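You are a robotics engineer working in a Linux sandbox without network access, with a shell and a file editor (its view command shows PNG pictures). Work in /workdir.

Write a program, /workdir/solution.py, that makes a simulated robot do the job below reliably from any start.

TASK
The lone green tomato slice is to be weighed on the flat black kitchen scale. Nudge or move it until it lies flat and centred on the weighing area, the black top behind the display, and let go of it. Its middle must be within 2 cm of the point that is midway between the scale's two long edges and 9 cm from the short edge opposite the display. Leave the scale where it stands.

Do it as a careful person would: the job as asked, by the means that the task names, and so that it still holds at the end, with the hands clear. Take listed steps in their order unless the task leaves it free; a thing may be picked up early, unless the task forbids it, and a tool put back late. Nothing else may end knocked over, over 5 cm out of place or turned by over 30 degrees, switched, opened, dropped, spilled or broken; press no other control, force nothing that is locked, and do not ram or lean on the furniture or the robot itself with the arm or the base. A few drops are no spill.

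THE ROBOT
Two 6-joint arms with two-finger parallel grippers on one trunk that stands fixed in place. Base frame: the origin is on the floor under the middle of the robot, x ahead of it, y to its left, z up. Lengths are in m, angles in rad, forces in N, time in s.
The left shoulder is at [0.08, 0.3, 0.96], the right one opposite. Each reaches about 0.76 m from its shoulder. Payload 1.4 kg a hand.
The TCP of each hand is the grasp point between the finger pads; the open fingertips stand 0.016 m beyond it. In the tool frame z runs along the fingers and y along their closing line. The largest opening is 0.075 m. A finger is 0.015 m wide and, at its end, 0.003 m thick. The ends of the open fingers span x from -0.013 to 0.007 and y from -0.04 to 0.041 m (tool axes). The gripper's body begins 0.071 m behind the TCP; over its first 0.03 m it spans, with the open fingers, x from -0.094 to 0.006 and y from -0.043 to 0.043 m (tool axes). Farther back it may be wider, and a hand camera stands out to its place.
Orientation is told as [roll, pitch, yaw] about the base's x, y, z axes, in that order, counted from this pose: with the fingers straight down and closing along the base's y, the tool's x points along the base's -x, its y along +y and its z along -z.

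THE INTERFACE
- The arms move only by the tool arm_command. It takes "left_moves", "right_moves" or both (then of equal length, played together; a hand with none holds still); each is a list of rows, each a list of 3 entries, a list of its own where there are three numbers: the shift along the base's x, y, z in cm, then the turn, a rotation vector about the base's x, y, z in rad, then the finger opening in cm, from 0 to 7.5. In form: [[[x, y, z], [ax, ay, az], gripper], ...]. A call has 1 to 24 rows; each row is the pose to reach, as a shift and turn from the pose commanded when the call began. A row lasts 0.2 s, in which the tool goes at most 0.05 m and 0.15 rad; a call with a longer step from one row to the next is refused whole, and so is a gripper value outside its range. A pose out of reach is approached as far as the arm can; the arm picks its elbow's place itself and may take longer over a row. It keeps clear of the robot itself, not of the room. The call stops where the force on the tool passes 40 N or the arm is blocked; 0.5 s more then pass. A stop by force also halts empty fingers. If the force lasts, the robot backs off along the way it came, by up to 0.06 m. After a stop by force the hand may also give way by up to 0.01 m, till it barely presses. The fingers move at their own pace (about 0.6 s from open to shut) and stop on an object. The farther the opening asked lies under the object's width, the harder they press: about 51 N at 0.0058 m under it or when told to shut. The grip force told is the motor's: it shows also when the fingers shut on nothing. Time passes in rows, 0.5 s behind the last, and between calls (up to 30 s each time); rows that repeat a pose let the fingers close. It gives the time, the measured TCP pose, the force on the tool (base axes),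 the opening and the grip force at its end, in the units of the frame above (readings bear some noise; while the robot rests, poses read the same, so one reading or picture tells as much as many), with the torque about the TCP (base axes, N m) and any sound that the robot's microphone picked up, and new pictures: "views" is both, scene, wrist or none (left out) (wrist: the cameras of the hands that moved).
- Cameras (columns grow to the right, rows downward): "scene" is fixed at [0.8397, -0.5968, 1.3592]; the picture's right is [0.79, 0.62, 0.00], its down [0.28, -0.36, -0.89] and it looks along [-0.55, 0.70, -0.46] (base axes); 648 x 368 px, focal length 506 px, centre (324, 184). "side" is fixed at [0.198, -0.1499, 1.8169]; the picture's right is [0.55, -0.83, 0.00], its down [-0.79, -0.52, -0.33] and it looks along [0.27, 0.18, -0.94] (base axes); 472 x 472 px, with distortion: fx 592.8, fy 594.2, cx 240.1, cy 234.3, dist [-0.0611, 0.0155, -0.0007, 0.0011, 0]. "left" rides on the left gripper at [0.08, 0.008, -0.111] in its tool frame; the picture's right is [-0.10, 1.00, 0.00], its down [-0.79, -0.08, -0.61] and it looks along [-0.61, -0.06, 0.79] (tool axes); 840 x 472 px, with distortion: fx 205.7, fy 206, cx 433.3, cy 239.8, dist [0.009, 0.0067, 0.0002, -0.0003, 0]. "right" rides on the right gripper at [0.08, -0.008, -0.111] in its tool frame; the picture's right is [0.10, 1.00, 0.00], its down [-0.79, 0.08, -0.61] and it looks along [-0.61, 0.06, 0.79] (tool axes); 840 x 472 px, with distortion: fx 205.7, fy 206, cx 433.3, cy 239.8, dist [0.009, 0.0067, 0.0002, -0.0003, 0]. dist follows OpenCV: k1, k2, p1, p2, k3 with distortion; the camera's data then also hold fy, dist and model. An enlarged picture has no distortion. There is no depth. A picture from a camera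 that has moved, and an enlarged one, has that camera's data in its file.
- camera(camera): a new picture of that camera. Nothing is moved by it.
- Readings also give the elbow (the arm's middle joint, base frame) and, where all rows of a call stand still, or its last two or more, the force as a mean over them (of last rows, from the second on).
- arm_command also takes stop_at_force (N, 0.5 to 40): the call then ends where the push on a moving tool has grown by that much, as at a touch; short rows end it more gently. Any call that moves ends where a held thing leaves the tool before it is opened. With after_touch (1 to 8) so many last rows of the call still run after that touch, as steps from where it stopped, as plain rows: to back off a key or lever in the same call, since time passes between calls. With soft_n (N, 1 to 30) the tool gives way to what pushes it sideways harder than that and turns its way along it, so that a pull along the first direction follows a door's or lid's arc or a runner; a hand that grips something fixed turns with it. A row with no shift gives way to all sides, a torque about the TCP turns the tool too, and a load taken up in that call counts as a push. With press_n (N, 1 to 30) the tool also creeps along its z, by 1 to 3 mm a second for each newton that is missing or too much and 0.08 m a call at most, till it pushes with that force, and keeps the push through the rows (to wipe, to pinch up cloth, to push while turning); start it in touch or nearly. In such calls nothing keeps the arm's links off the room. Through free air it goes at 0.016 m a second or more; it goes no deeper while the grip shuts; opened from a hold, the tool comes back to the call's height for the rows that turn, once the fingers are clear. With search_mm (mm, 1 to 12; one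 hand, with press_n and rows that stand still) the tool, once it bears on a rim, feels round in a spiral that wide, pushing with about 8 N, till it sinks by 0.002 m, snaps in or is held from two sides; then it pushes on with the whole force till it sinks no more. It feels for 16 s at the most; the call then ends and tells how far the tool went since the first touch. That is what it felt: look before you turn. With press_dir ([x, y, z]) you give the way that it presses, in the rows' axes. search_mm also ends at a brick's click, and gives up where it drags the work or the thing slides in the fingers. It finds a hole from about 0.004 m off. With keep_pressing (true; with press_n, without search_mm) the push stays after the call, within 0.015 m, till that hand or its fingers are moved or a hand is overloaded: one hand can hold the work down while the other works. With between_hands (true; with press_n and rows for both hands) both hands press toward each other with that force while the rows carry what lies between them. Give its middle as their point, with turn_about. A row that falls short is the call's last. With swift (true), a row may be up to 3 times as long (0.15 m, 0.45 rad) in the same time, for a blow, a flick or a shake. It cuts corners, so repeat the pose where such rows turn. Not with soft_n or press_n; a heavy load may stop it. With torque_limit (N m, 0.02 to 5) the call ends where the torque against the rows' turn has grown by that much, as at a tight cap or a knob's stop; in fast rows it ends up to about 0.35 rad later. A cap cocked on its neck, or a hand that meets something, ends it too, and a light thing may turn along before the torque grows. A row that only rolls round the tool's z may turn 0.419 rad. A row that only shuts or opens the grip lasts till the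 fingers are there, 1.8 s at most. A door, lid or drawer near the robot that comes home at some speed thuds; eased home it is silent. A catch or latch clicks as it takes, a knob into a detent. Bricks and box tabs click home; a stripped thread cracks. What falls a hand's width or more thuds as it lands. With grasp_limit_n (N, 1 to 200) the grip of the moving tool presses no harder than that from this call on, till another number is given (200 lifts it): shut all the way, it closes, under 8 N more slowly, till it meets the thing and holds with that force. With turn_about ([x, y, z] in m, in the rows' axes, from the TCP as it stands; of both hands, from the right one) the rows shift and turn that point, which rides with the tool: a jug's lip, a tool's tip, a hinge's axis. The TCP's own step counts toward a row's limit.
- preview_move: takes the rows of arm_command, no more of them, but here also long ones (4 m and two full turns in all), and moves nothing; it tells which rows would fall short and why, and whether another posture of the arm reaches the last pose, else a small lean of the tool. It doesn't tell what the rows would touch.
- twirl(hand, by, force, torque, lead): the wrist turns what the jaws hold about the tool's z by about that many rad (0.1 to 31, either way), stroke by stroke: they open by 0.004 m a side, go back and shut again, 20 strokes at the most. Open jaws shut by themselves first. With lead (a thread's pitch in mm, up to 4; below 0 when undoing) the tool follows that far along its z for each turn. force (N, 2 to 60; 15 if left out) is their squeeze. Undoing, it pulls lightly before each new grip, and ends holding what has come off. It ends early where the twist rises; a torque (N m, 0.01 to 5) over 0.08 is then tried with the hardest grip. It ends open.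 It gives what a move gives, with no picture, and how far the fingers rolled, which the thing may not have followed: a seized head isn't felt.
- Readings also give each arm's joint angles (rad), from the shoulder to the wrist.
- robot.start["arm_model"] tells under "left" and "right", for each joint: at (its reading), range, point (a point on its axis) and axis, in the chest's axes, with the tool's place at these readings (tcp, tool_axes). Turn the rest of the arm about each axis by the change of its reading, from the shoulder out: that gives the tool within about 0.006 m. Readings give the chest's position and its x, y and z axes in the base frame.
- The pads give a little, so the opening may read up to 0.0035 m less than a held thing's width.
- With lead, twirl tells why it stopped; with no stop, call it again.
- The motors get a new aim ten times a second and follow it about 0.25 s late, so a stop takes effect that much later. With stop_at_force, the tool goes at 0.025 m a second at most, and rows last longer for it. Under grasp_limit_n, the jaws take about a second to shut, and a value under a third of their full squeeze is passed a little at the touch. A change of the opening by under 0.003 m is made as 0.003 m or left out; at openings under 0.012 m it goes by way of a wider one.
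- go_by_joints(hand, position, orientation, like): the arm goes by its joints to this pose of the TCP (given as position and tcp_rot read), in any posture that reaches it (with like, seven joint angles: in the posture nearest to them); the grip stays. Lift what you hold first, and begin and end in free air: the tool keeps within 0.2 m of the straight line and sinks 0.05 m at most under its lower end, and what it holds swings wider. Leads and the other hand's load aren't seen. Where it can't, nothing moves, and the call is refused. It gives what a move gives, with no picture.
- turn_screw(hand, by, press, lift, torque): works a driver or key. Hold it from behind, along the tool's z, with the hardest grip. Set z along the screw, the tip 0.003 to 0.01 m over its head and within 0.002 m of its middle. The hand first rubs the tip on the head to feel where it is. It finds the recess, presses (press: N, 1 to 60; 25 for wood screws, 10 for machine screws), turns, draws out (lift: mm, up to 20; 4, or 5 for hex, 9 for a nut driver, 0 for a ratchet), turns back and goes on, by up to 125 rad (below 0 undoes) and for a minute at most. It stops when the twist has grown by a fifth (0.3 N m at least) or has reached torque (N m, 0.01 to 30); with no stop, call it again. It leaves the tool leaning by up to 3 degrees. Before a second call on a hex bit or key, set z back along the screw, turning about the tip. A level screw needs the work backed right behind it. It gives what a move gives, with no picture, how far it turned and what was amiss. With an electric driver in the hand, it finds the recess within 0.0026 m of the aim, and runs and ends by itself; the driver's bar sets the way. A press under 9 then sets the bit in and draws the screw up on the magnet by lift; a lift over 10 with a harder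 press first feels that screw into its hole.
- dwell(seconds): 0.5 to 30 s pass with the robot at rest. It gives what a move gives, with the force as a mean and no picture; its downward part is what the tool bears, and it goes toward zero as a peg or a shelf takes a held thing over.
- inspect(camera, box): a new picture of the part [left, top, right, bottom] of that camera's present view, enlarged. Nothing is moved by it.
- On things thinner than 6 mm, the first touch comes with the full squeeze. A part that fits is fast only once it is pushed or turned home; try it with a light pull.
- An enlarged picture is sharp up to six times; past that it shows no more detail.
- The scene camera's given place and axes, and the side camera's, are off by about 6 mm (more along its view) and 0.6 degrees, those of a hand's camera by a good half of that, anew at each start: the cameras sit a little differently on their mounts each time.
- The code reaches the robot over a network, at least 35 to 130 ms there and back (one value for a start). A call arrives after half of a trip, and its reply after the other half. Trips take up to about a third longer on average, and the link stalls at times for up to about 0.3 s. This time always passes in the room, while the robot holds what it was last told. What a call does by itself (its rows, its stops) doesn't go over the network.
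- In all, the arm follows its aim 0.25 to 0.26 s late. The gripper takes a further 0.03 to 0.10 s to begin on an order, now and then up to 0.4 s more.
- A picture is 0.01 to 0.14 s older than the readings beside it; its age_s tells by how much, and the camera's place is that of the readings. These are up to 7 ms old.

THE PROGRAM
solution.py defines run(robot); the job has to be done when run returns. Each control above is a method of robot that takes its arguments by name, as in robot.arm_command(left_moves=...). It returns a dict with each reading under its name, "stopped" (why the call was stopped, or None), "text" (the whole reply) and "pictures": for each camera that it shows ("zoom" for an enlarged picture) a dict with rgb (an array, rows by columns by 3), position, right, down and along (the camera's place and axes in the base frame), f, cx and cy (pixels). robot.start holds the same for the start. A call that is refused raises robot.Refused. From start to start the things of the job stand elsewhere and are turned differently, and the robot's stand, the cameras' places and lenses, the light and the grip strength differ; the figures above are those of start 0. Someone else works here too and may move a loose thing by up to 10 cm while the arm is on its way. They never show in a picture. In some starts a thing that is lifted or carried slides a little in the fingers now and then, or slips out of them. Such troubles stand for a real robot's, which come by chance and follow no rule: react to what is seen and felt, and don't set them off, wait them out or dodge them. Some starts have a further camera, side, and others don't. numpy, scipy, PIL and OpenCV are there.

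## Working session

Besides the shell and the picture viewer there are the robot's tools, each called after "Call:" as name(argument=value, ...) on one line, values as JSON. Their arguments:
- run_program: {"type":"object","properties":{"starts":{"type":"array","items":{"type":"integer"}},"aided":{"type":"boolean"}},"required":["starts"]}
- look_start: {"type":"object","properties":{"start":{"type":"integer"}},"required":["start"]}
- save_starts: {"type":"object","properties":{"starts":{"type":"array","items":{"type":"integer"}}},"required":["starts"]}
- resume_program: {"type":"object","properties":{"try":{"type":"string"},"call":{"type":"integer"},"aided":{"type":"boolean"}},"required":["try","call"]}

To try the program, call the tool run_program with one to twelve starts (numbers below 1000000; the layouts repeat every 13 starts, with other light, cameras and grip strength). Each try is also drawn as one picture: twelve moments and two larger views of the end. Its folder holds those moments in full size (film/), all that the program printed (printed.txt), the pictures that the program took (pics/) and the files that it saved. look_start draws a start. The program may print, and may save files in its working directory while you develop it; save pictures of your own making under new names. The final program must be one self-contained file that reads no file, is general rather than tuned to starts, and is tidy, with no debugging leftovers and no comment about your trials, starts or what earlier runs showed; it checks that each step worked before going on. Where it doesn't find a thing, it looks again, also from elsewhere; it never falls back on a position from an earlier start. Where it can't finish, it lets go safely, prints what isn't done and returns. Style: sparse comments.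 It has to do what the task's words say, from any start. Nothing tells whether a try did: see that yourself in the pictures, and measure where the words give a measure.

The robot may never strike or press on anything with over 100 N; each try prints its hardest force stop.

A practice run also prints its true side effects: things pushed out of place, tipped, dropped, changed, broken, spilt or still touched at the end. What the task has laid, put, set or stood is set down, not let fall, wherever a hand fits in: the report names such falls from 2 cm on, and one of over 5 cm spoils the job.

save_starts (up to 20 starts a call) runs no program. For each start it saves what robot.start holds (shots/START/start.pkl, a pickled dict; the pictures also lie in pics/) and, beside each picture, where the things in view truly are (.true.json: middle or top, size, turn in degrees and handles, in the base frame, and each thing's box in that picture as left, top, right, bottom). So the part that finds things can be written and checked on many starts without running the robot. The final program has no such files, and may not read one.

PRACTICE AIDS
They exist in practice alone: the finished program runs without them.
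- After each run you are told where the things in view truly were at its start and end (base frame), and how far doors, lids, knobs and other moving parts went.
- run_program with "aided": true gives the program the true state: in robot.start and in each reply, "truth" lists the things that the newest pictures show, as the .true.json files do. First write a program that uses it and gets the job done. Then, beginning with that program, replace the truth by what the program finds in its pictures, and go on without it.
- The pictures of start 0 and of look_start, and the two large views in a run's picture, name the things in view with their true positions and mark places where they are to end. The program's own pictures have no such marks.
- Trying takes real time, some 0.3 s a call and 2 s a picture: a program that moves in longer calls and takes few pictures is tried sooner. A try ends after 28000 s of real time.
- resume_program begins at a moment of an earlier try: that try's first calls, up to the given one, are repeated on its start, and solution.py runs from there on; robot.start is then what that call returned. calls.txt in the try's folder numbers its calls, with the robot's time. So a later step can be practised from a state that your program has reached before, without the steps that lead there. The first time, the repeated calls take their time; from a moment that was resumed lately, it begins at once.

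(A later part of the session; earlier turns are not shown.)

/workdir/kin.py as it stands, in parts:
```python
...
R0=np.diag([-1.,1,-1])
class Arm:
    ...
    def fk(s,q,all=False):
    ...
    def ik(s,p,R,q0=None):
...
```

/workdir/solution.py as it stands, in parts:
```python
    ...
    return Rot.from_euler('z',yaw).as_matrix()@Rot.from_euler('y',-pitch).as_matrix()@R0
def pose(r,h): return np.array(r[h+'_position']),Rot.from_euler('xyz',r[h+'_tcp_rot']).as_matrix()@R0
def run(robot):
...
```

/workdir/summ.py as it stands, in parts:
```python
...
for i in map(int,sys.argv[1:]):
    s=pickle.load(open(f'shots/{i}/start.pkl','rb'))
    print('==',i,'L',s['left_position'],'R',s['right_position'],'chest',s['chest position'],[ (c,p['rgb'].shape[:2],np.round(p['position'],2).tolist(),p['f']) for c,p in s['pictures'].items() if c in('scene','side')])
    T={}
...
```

View /workdir/runs/006_start0/film.png

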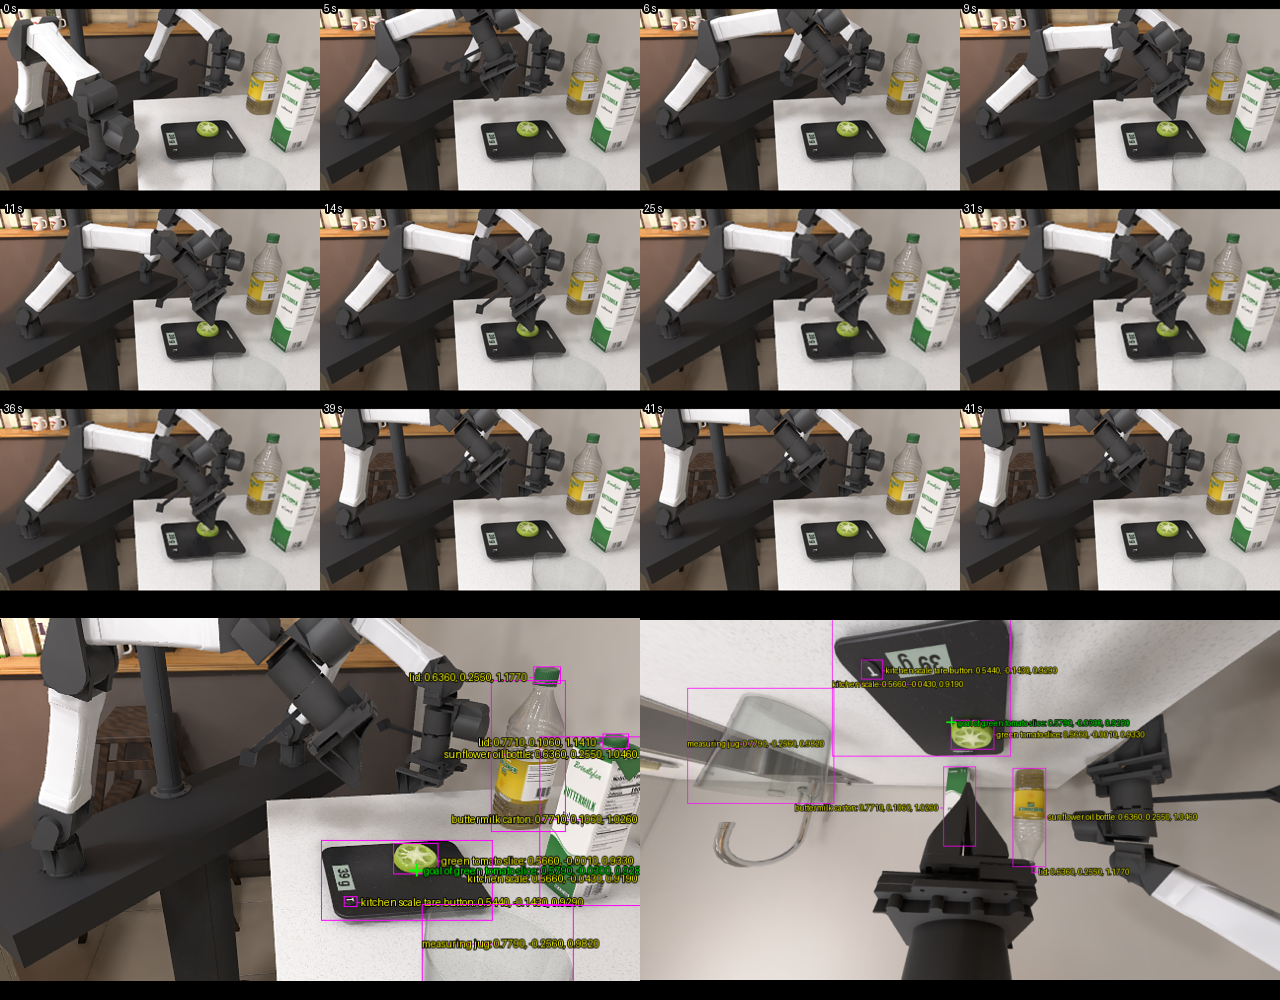

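```bash
cd /workdir; cat > cat.py <<'E'
import sys,cv2,numpy as np
out=sys.argv[1];n=int(sys.argv[2]);ims=[cv2.imread(f) for f in sys.argv[3:]]
H=max(i.shape[0] for i in ims);W=max(i.shape[1] for i in ims)
M=np.zeros((H*((len(ims)+n-1)//n),W*n,3),np.uint8)
for k,im in enumerate(ims): M[k//n*H:k//n*H+im.shape[0],k%n*W:k%n*W+im.shape[1]]=im
cv2.imwrite(out,M)
E
cd runs/006_start0/pics; python3 /workdir/cat.py /workdir/tmp/m1.png 2 003_right.png 004_right.png 007_right.png 013_right.png 014_zoom.png 015_zoom.png; cat 014_zoom.json 013_right.json
```

```text
{"position": [0.4544, -0.0767, 0.9966], "right": [-0.5626, 0.8237, -0.07], "down": [0.0618, 0.1264, 0.9901], "along": [0.8244, 0.5527, -0.122], "f": 576.0, "cx": 415.1, "cy": 306.2, "age_s": 0.094}{"position": [0.4544, -0.0767, 0.9967], "right": [-0.5627, 0.8236, -0.07], "down": [0.0617, 0.1263, 0.9901], "along": [0.8244, 0.5528, -0.1218], "f": 205.7, "cx": 433.3, "cy": 239.8, "fy": 206.0, "dist": [0.009, 0.0067, 0.0002, -0.0003, 0], "model": "radial", "age_s": 0.087}
```

View /workdir/tmp/m1.png

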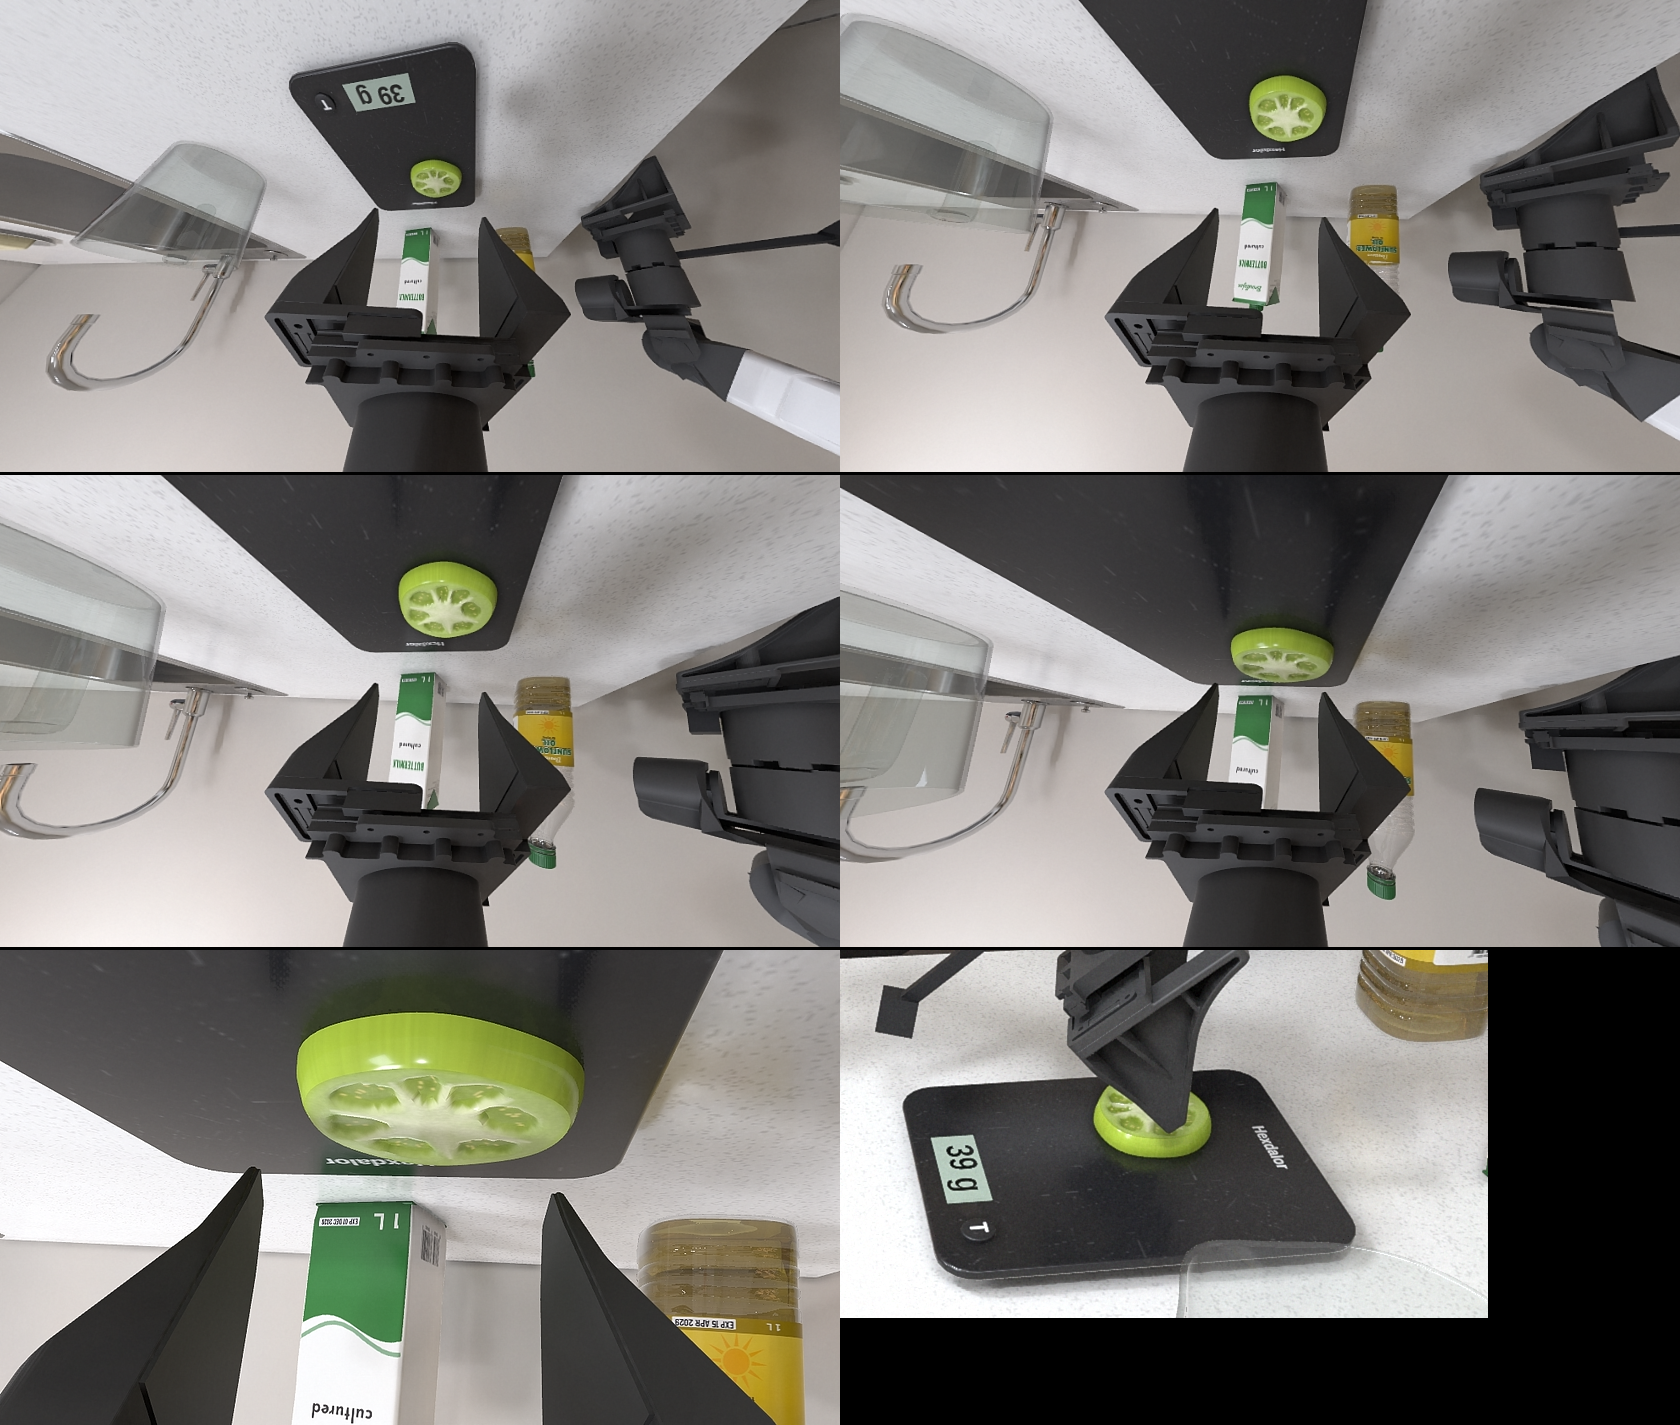

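```bash
cd /workdir; cat > t2.py <<'E'
import pickle,numpy as np,cv2
from kin import *
ims=[]
for i in range(0,100):
    s=pickle.load(open(f'shots/{i}/start.pkl','rb'))
    for h in('left','right'):
        p=s['pictures'][h]
        R=Rot.from_euler('xyz',s[h+'_tcp_rot']).as_matrix()@R0
        if i<6 or i%20==0: print(i,h,np.round(R.T@(p['position']-s[h+'_position']),4),np.round(R.T@p['along'],3),np.round(R.T@p['right'],3),p['f'],p['cx'],p['cy'],p['dist'],p['rgb'].shape)
        if i<24 and h=='right' or i<12:
            im=cv2.resize(p['rgb'][190:260,350:520,::-1],None,fx=2,fy=2,interpolation=cv2.INTER_CUBIC);cv2.putText(im,f'{i}{h[0]}',(120,130),0,0.6,(0,0,255),2);ims.append(im)
cv2.imwrite('tmp/m1.png',np.vstack([np.hstack(ims[k:k+4]) for k in range(0,36,4)]))
E
python3 t2.py
```

```text
0 left [ 0.0804  0.007  -0.111 ] [-0.608 -0.06   0.792] [-0.099  0.995 -0.001] 205.7 433.3 239.8 [ 0.009   0.0067  0.0002 -0.0003  0.    ] (472, 840, 3)
0 right [ 0.0805 -0.0086 -0.1111] [-0.609  0.058  0.791] [ 0.095  0.995 -0.   ] 205.7 433.3 239.8 [ 0.009   0.0067  0.0002 -0.0003  0.    ] (472, 840, 3)
1 left [ 0.0805  0.0069 -0.111 ] [-0.609 -0.06   0.791] [-0.098  0.995 -0.001] 205.7 433.3 239.8 [ 0.009   0.0067  0.0002 -0.0003  0.    ] (472, 840, 3)
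1 right [ 0.0802 -0.0087 -0.1116] [-0.609  0.058  0.791] [0.095 0.995 0.   ] 205.7 433.3 239.8 [ 0.009   0.0067  0.0002 -0.0003  0.    ] (472, 840, 3)
2 left [ 0.0798  0.0082 -0.1103] [-0.609 -0.057  0.791] [-0.097  0.995 -0.003] 205.7 433.3 239.8 [ 0.009   0.0067  0.0002 -0.0003  0.    ] (472, 840, 3)
2 right [ 0.08   -0.0077 -0.1113] [-0.609  0.062  0.791] [ 0.099  0.995 -0.002] 205.7 433.3 239.8 [ 0.009   0.0067  0.0002 -0.0003  0.    ] (472, 840, 3)
3 left [ 0.0802  0.0085 -0.1109] [-0.609 -0.061  0.791] [-0.1    0.995 -0.   ] 205.7 433.3 239.8 [ 0.009   0.0067  0.0002 -0.0003  0.    ] (472, 840, 3)
3 right [ 0.0799 -0.0073 -0.1112] [-0.609  0.059  0.791] [ 0.095  0.996 -0.001] 205.7 433.3 239.8 [ 0.009   0.0067  0.0002 -0.0003  0.    ] (472, 840, 3)
4 left [ 0.0794  0.0078 -0.1108] [-0.609 -0.06   0.791] [-0.097  0.995  0.001] 205.7 433.3 239.8 [ 0.009   0.0067  0.0002 -0.0003  0.    ] (472, 840, 3)
4 right [ 0.0796 -0.008  -0.1113] [-0.61  0.06  0.79] [0.099 0.995 0.001] 205.7 433.3 239.8 [ 0.009   0.0067  0.0002 -0.0003  0.    ] (472, 840, 3)
5 left [ 0.0805  0.0068 -0.111 ] [-0.609 -0.058  0.791] [-0.098  0.995 -0.002] 205.7 433.3 239.8 [ 0.009   0.0067  0.0002 -0.0003  0.    ] (472, 840, 3)
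5 right [ 0.0799 -0.0088 -0.1111] [-0.609  0.06   0.791] [ 0.098  0.995 -0.001] 205.7 433.3 239.8 [ 0.009   0.0067  0.0002 -0.0003  0.    ] (472, 840, 3)
20 left [ 0.0802  0.007  -0.1112] [-0.609 -0.06   0.791] [-0.099  0.995 -0.001] 205.7 433.3 239.8 [ 0.009   0.0067  0.0002 -0.0003  0.    ] (472, 840, 3)
20 right [ 0.08   -0.0087 -0.1111] [-0.61   0.059  0.791] [0.097 0.995 0.   ] 205.7 433.3 239.8 [ 0.009   0.0067  0.0002 -0.0003  0.    ] (472, 840, 3)
40 left [ 0.0809  0.0088 -0.1108] [-0.608 -0.061  0.791] [-0.099  0.995  0.001] 205.7 433.3 239.8 [ 0.009   0.0067  0.0002 -0.0003  0.    ] (472, 840, 3)
40 right [ 0.0809 -0.0071 -0.1114] [-0.609  0.058  0.791] [0.095 0.995 0.001] 205.7 433.3 239.8 [ 0.009   0.0067  0.0002 -0.0003  0.    ] (472, 840, 3)
60 left [ 0.0798  0.0082 -0.1111] [-0.609 -0.058  0.791] [-0.098  0.995 -0.002] 205.7 433.3 239.8 [ 0.009   0.0067  0.0002 -0.0003  0.    ] (472, 840, 3)
60 right [ 0.0799 -0.007  -0.1117] [-0.61   0.059  0.79 ] [ 0.095  0.995 -0.001] 205.7 433.3 239.8 [ 0.009   0.0067  0.0002 -0.0003  0.    ] (472, 840, 3)
80 left [ 0.0797  0.0086 -0.1104] [-0.609 -0.06   0.79 ] [-0.098  0.995  0.   ] 205.7 433.3 239.8 [ 0.009   0.0067  0.0002 -0.0003  0.    ] (472, 840, 3)
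80 right [ 0.0799 -0.0075 -0.1115] [-0.61   0.059  0.791] [0.097 0.995 0.   ] 205.7 433.3 239.8 [ 0.009   0.0067  0.0002 -0.0003  0.    ] (472, 840, 3)
```

View /workdir/tmp/m1.png

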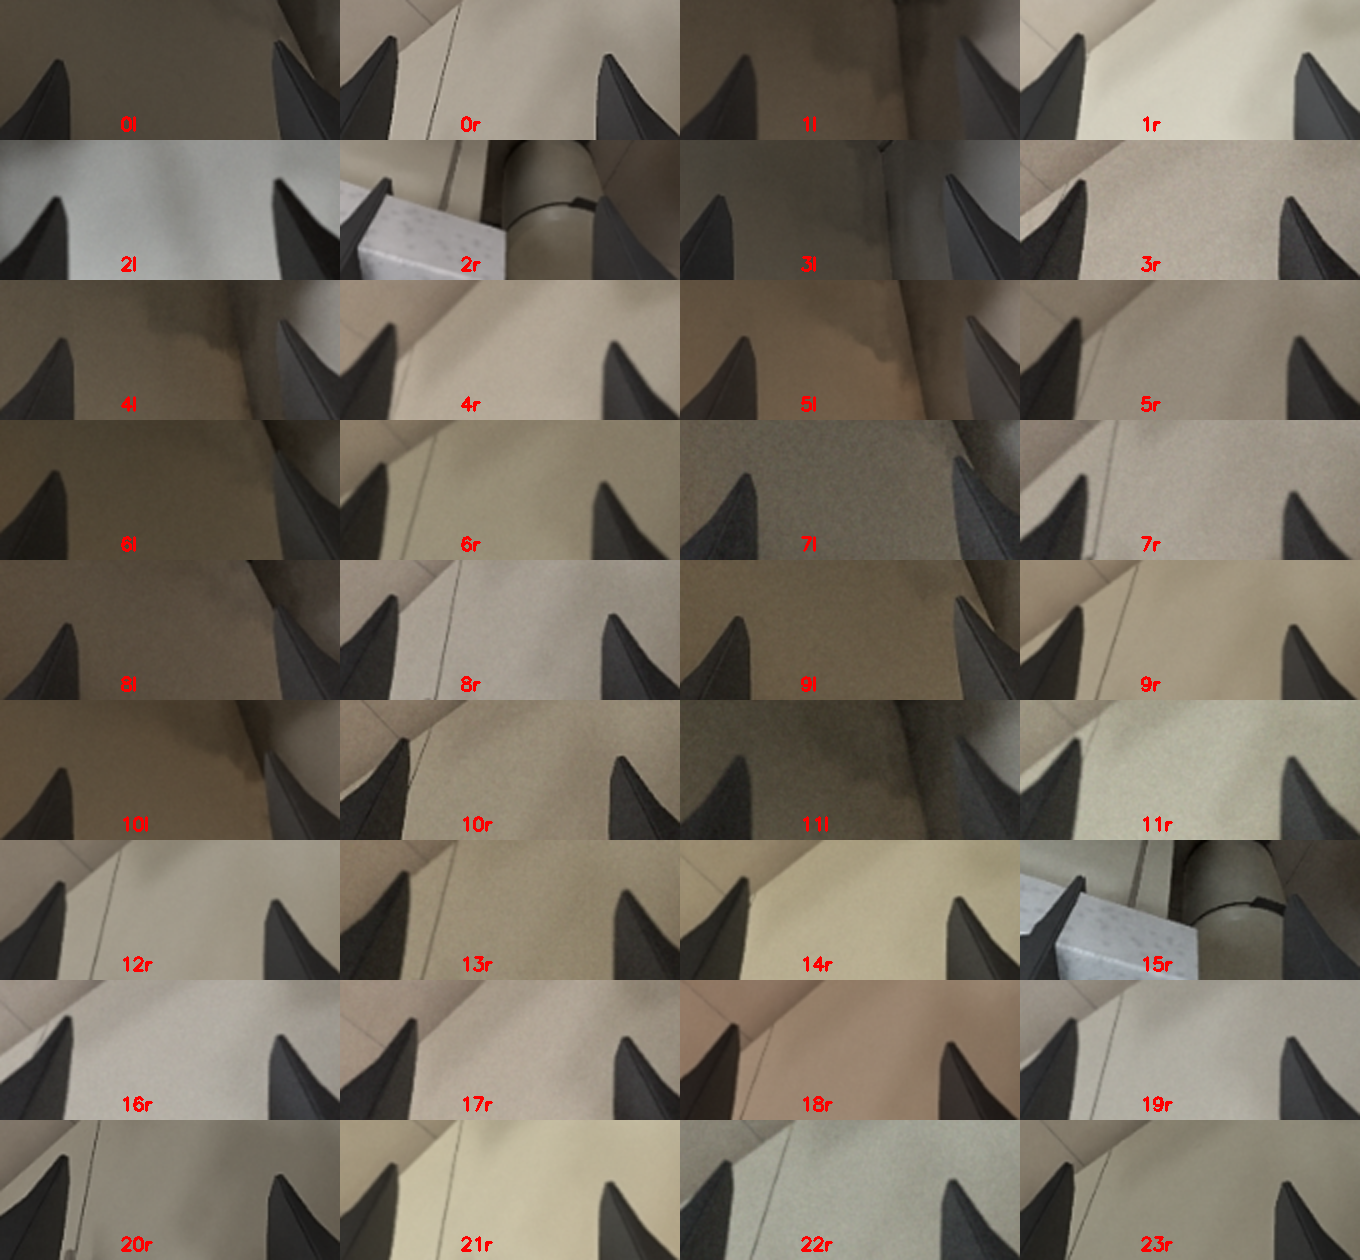

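```bash
cd /workdir; cat > t3.py <<'E'
import pickle,re,numpy as np
from kin import *
np.set_printoptions(linewidth=200,suppress=True,precision=1)
log=pickle.load(open('runs/006_start0/log.pkl','rb'))
a=Arm(log[0],'right');h='right'
def pose(r): return np.array(r[h+'_position']),Rot.from_euler('xyz',r[h+'_tcp_rot']).as_matrix()@R0
moves=[r for r in log[1:] if 'right_position' in r and 'times' not in r['text'] and 'taken' not in r['text']]
L=[l for l in open('runs/006_start0/printed.txt') if l.startswith('t ') and 'cmd' in l]
print(len(moves),len(L), [list(r.keys()) for r in log if 'taken' in r['text']])
pc,Rc=pose(moves[0]);q=np.array(moves[0]['right_joint angles']);qc_prev=q;qm_prev=q
for r,l in list(zip(moves,L))[1:]:
    d,w=[np.array(list(map(float,x.split()))) for x in re.findall(r'\[([^\]]*)\]',l)[:2]]
    pc=pc+d/1000;Rc=Rot.from_rotvec(np.radians(w)).as_matrix()@Rc
    qm=np.array(r['right_joint angles'])
    qc,e=a.ik(pc,Rc,qm)
    pp,RR,P,A=a.fk(qm,True)
    tau=np.cross(A,pp-P)@np.array(r['right_wrist_force'])+A@np.array(r['right_moment'])
    print(r['t'],'dcmd',(qc-qc_prev)[a.idx]*1e3,'dq',(qm-qm_prev)[a.idx]*1e3,'lag',(qc-qm)[a.idx]*1e3,'tau',tau,'fkerr',(pp-pose(r)[0])*1e3)
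    qc_prev=qc;qm_prev=qm
E
python3 t3.py
```

```text
42 42 [['stopped', 'text', 'taken', 'truth', 'pictures']]
5.0 dcmd [ 539.   265.9 -609.7 -175.5   -8.3    3.3] dq [ 534.  261. -607. -184.  -16.    8.] lag [ 5.   4.9 -2.7  8.5  7.7 -4.7] tau [-0.3 -1.6 -2.2 -2.   0.1 -0. ] fkerr [ 0.6  0.  -0.1]
6.2 dcmd [   4.3  -10.5  153.4 -396.2    8.9   -5.7] dq [   7.    0.  145. -384.   16.   -8.] lag [ 2.4 -5.6  5.7 -3.7  0.6 -2.4] tau [-0.3 -0.5 -0.7 -0.5  0.1  0. ] fkerr [ 0.   0.5 -0.5]
7.2 dcmd [ -1.3 108.3 -28.  -91.1  -7.7   3.4] dq [ -2.  98. -21. -85.  -6.  -2.] lag [ 3.1  4.7 -1.3 -9.9 -1.1  3. ] tau [-0.3  2.6  4.2  3.9  0.1  0. ] fkerr [0.2 0.  0.3]
8.1 dcmd [-0.5  7.7 -4.7 -8.7 -3.8  5.5] dq [  0.  14. -21.  -4.  -1.   3.] lag [  2.6  -1.6  15.1 -14.6  -3.8   5.5] tau [-0.3  2.3  3.8  3.6  0.1 -0.1] fkerr [-0.1  0.  -0.3]
8.9 dcmd [ 0.2 -6.9 19.5 -5.8 -1.3  1.6] dq [  2.   2.  28. -21.   1.   0.] lag [  0.7 -10.6   6.5   0.6  -6.2   7.1] tau [-0.  -1.1 -1.5 -1.2  0.  -0. ] fkerr [-0.1  0.5  0. ]
9.7 dcmd [  -1.1  -61.1  204.3 -146.3   -2.4    0.6] dq [  -2.  -47.  200. -137.    0.    0.] lag [  1.6 -24.7  10.8  -8.7  -8.5   7.7] tau [ 0.  -1.7 -3.7 -3.3  0.   0. ] fkerr [ 0.4  0.  -0.1]
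10.6 dcmd [ -0.1 -12.6   3.  -10.2  -1.9   1.8] dq [ -2. -14.   0.  -6. -12.   0.] lag [  3.5 -23.3  13.8 -12.9   1.6   9.5] tau [ 0.1 -0.7 -1.4 -1.2  0.   0. ] fkerr [ 0.7 -0.3 -0.3]
11.4 dcmd [ 1.4  3.5 -0.7 -0.8 10.9  0.9] dq [ 0.  0. -1.  0.  4.  4.] lag [  4.9 -19.8  14.1 -13.6   8.4   6.4] tau [ 0.1  1.3  1.9  1.5 -0.  -0. ] fkerr [ 0.3 -0.4 -0.5]
12.2 dcmd [  0.6 -14.1 111.4 -94.7   3.6  -2.8] dq [   2.  -11.  118. -104.    1.    0.] lag [  3.6 -23.    7.5  -4.3  11.    3.7] tau [ 0.4 -1.3 -3.3 -2.8 -0.1  0. ] fkerr [ 0.4 -0.4  0.2]
13.1 dcmd [ -1.4  -1.4 -12.5  13.3   3.2  -0.3] dq [  0.  -1. -14.  17.   6.   0.] lag [  2.2 -23.3   9.   -8.    8.2   3.4] tau [-0.3  1.5  1.6  0.9  0.1 -0. ] fkerr [0.6 0.  0.3]
13.9 dcmd [-1.4  0.6  0.1 -4.  -5.  -2. ] dq [ 0.  0. -3. -5.  0. -2.] lag [  0.8 -22.7  12.1  -7.    3.3   3.4] tau [ 0.5 -0.4 -1.5 -1.4 -0.2  0.1] fkerr [ 0.1 -0.2 -0.7]
15.0 dcmd [ 3.9  0.  -0.1  0.   2.8  2.7] dq [2. 0. 0. 0. 1. 0.] lag [  2.7 -22.7  12.1  -6.9   5.1   6.2] tau [-0.   0.9  0.6  0.2 -0.   0. ] fkerr [ 0.1 -0.1 -0.5]
15.8 dcmd [ 3.9  0.1 -0.1  0.1  2.8  2.7] dq [2. 0. 0. 0. 0. 0.] lag [  4.6 -22.6  11.9  -6.9   7.9   8.9] tau [-0.7  0.4  0.4  0.2  0.2 -0. ] fkerr [-0.3  0.6 -0.6]
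16.6 dcmd [ 4.   0.1 -0.2  0.1  2.9  2.7] dq [3. 0. 0. 0. 4. 2.] lag [  5.6 -22.5  11.7  -6.7   6.7   9.6] tau [ 0.3  0.9  0.4 -0.  -0.1  0. ] fkerr [-0.4  0.4 -1. ]
17.5 dcmd [ 4.   0.2 -0.4  0.2  2.9  2.7] dq [5. 0. 0. 0. 5. 0.] lag [  4.6 -22.3  11.3  -6.5   4.6  12.3] tau [-0.4 -0.5 -1.5 -1.3  0.1 -0.1] fkerr [-0.1  0.1 -0.9]
18.3 dcmd [-3.9 -0.2  0.3 -0.2 -2.8 -2.7] dq [-1.  0.  0.  0. -2.  0.] lag [  1.6 -22.4  11.6  -6.7   3.8   9.6] tau [-0.   0.8  0.5  0.2 -0.  -0. ] fkerr [-0.4  0.5 -0.9]
19.1 dcmd [-3.9  0.  -0.  -0.  -2.8 -2.7] dq [-2. -2. -2.  0.  0.  0.] lag [ -0.3 -20.4  13.6  -6.7   1.    6.9] tau [ 0.5 -0.2 -1.8 -1.9 -0.2  0.1] fkerr [-0.3  0.3  0.2]
19.9 dcmd [-4.  -0.2  0.3 -0.1 -2.8 -2.7] dq [-4.  2.  0.  0. -1.  0.] lag [ -0.3 -22.6  13.9  -6.9  -0.8   4.1] tau [ 0.2  0.2 -0.3 -0.5 -0.1  0. ] fkerr [ 0.3 -0.4 -0.8]
20.8 dcmd [-3.9 -0.1  0.3 -0.2 -2.8 -2.7] dq [-1. -2.  4. -4.  0. -2.] lag [ -3.2 -20.7  10.2  -3.1  -3.7   3.4] tau [ 0.6 -0.7 -1.9 -1.7 -0.2  0. ] fkerr [ 0.2 -0.  -0.3]
21.6 dcmd [ -0.   10.5 -17.8   7.1  -0.   -0. ] dq [0. 0. 0. 2. 0. 0.] lag [ -3.2 -10.2  -7.6   2.   -3.7   3.3] tau [ 0.1  1.4  1.3  0.7 -0.   0. ] fkerr [-0.2 -0.2 -0.6]
22.4 dcmd [ -0.   11.3 -19.2   7.9   0.    0. ] dq [  0.   0. -23.   5.   0.   0.] lag [-3.2  1.1 -3.8  4.9 -3.7  3.4] tau [-0.4  0.9  1.4  1.   0.1 -0. ] fkerr [ 0.3  0.  -0.1]
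23.2 dcmd [ -0.   11.1 -19.1   7.9  -0.    0. ] dq [  0.   5. -19.   7.   0.   0.] lag [-3.2  7.2 -3.9  5.8 -3.7  3.4] tau [ 0.6  1.4  3.   2.6 -0.2  0.1] fkerr [ 0.1 -0.1 -0.9]
24.1 dcmd [ -0.   11.4 -19.7   8.2  -0.    0. ] dq [  0.  10. -20.   7.   0.   0.] lag [-3.2  8.7 -3.6  7.  -3.7  3.4] tau [ 0.7  1.6  2.7  2.1 -0.2  0.1] fkerr [0.3 0.1 0.5]
24.9 dcmd [  0.  -11.1  19.   -7.6   0.    0. ] dq [0. 0. 0. 0. 0. 0.] lag [-3.2 -2.5 15.4 -0.6 -3.7  3.4] tau [ 0.4  0.1  0.7  0.8 -0.1  0.1] fkerr [0.2 0.2 0.2]
25.7 dcmd [  0.  -11.   18.8  -7.7   0.   -0. ] dq [ 0.  0. 11.  0.  0.  0.] lag [ -3.2 -13.5  23.2  -8.3  -3.7   3.4] tau [ 0.4 -1.1 -1.6 -1.2 -0.1  0.1] fkerr [-0.  -0.2 -0.2]
26.5 dcmd [  0.  -11.2  19.1  -7.9   0.   -0. ] dq [ 0. -1. 21. -5.  0.  2.] lag [ -3.2 -23.7  21.3 -11.2  -3.6   1.4] tau [ 0.1 -0.9 -2.5 -2.3 -0.   0. ] fkerr [-0.   0.5 -0.5]
27.4 dcmd [  0.  -11.   18.6  -7.5  -0.   -0. ] dq [ 0. -5. 16. -3.  0. -2.] lag [ -3.2 -29.6  23.9 -15.7  -3.7   3.3] tau [-0.6 -1.2 -2.4 -2.   0.2  0. ] fkerr [-0.1  0.4 -1. ]
28.2 dcmd [-0.   0.7 -9.1  8.3 -0.  -0. ] dq [0. 0. 0. 0. 0. 0.] lag [ -3.2 -28.9  14.8  -7.4  -3.7   3.3] tau [ 0.  -0.1 -0.9 -0.9  0.   0. ] fkerr [ 0.   0.3 -0.9]
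29.0 dcmd [-0.   0.9 -9.3  8.4  0.   0. ] dq [ 0. -2.  0.  0.  0.  0.] lag [ -3.2 -26.1   5.5   0.9  -3.7   3.4] tau [ 0.2  1.1  0.8  0.2 -0.   0.1] fkerr [-0.   0.7  0.2]
29.8 dcmd [-0.   1.2 -9.9  8.8 -0.  -0. ] dq [ 0.  0. -7.  8.  0.  0.] lag [ -3.2 -24.9   2.5   1.7  -3.7   3.3] tau [0.  1.  0.7 0.2 0.  0.1] fkerr [-0.2 -0.  -0.5]
30.7 dcmd [  0.    1.6 -10.7   9.1   0.    0. ] dq [  0.   0. -13.   9.   0.   0.] lag [ -3.2 -23.3   4.9   1.8  -3.7   3.4] tau [ 0.3  0.9  0.7  0.3 -0.1  0.1] fkerr [-0.2  0.2 -0. ]
31.5 dcmd [ -0.    1.7 -10.9   9.3   0.    0. ] dq [  0.   0. -14.  12.   0.   0.] lag [ -3.2 -21.6   7.9  -1.   -3.7   3.4] tau [-0.2  1.5  0.8  0.1  0.1  0. ] fkerr [-0.   0.3 -0.5]
32.4 dcmd [ -0.    1.6 -10.8   9.1   0.    0. ] dq [ 0. -2. -8.  7.  0.  0.] lag [ -3.2 -18.    5.1   1.1  -3.7   3.4] tau [ 0.2  1.2  0.2 -0.4 -0.1  0. ] fkerr [-0.1 -0.3  0.1]
33.2 dcmd [ 0.  -1.3 10.2 -8.7 -0.  -0. ] dq [0. 2. 0. 0. 0. 0.] lag [ -3.2 -21.3  15.3  -7.6  -3.7   3.4] tau [-0.4 -0.1 -1.2 -1.2  0.1  0. ] fkerr [-0.3 -0.2 -1.1]
34.0 dcmd [-0.  -1.2 10.  -8.7 -0.   0. ] dq [-2.  0.  0. -2.  0.  0.] lag [ -1.2 -22.5  25.4 -14.2  -3.7   3.4] tau [-0.1 -0.1 -0.9 -1.   0.1  0. ] fkerr [ 0.3 -0.3 -0.9]
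34.8 dcmd [ 0.  -1.6 10.7 -9.2  0.  -0. ] dq [  2.  -2.  19. -13.   0.   0.] lag [ -3.2 -22.1  17.1 -10.5  -3.7   3.4] tau [-0.3 -0.9 -2.  -1.7  0.1  0. ] fkerr [-0.3  0.4  0.2]
35.6 dcmd [ 0.  -1.   9.7 -8.5  0.   0. ] dq [ 0.  0.  0. -2.  0.  0.] lag [ -3.2 -23.2  26.7 -17.   -3.7   3.4] tau [ 0.2 -0.7 -1.4 -1.2 -0.1  0.1] fkerr [-0.3  0.2  0.4]
36.5 dcmd [ 0.  -1.3 10.2 -8.9 -0.  -0. ] dq [  0.   2.  12. -11.   0.   0.] lag [ -3.2 -26.4  24.9 -14.9  -3.7   3.4] tau [ 0.1 -0.9 -1.9 -1.6 -0.   0. ] fkerr [-0.1  0.6 -0.8]
37.3 dcmd [-0.  -1.   9.7 -8.7 -0.   0. ] dq [-2.  0.  9. -8.  0.  0.] lag [ -1.2 -27.5  25.7 -15.6  -3.7   3.4] tau [ 0.2 -0.9 -2.  -1.7 -0.   0.1] fkerr [ 0.5 -0.3 -0.6]
39.2 dcmd [  -3.3 -414.9  277.7  143.5   -9.    -0.3] dq [  -2. -430.  300.  113.   -6.    2.] lag [ -2.5 -12.4   3.3  15.   -6.7   1. ] tau [-0.4 -0.4 -1.9 -1.8  0.1 -0. ] fkerr [ 0.1 -0.  -0.3]
40.6 dcmd [-0.3  5.2  0.6 17.6 -2.6 -0.3] dq [ -2.   0.   2.  24. -10.  -4.] lag [-0.8 -7.3  1.9  8.6  0.8  4.7] tau [ 0.1 -0.8 -1.3 -0.9 -0.   0. ] fkerr [ 0.2 -0.1 -0.3]
```

```bash
cd /workdir; cat > solution.py <<'E'
import numpy as np,pickle,time,os
from scipy.spatial.transform import Rotation as Rot
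R0=np.diag([-1.,1,-1])
def orient(yaw,pitch):
    return Rot.from_euler('z',yaw).as_matrix()@Rot.from_euler('y',-pitch).as_matrix()@R0
def pose(r,h): return np.array(r[h+'_position']),Rot.from_euler('xyz',r[h+'_tcp_rot']).as_matrix()@R0
def run(robot):
    log=[('start',robot.start)]; h='right'
    T={t['name']:t for t in robot.start['truth']}
    s=np.array(T['green tomato slice']['centre'])
    st={'r':robot.start}
    def go(p,R,step=0.025,g=7.5):
        p0,Ra=pose(st['r'],h)
        d=p-p0; w=Rot.from_matrix(R@Ra.T).as_rotvec()
        n=int(max(1,np.ceil(np.linalg.norm(d)/step),np.ceil(np.linalg.norm(w)/0.1)))
        rows=[[(100*d*k/n).tolist(),(w*k/n).tolist(),g] for k in range(1,n+1)]
        r=robot.arm_command(right_moves=rows); st['r']=r; log.append(('move',dict(r,d=d,w=w)))
        p1,R1=pose(r,h)
        print('t',r['t'],'cmd',np.round(d*1000,1),np.round(np.degrees(w),1),'err',np.round((p1-p)*1000,1),np.round(np.degrees(Rot.from_matrix(R1@R.T).as_rotvec()),2),'F',r[h+'_wrist_force'],r['stopped'],'reach' in r['text'])
        return r
    def pic(tag,box=None,cam=h):
        r=robot.inspect(camera=cam,box=box) if box else robot.camera(camera=cam)
        log.append((tag,dict(r,state=st['r'])))
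    p,R=pose(robot.start,h)
    go(p+[-0.03,0,0.0],R)
    go(p+[-0.03,0,0.09],R)
    yaw=np.arctan2(s[1]+0.3,s[0]-0.06); u=np.array([np.cos(yaw),np.sin(yaw),0]); rad=np.hypot(s[1]+0.3,s[0]-0.06)
    r0=max(0.3,rad-0.19)
    go(np.array([0.06,-0.3,1.09])+r0*u,orient(yaw,np.radians(35)))
    pic('far'); pic('far_zoom',[280,0,560,240]); pic('fingers',[350,180,510,270])
    r0=max(0.3,rad-0.11)
    go(np.array([0.06,-0.3,1.06])+r0*u,orient(yaw,np.radians(35 if rad>0.45 else 25)))
    pic('over'); pic('over_zoom',[260,0,600,240])
    pitch=np.radians(np.interp(rad,[0.4,0.5,0.55,0.6,0.64],[25,30,37,44,50]))
    for dz in (0.08,0.045):
        go(s+[0,0,dz]-0.01*u,orient(yaw,pitch))
        pic('near'); pic('near_zoom',[310,100,550,250])
    pic('scene',cam='scene')
    pickle.dump(log,open('log.pkl','wb'))
E
```

```text
(no output)
```

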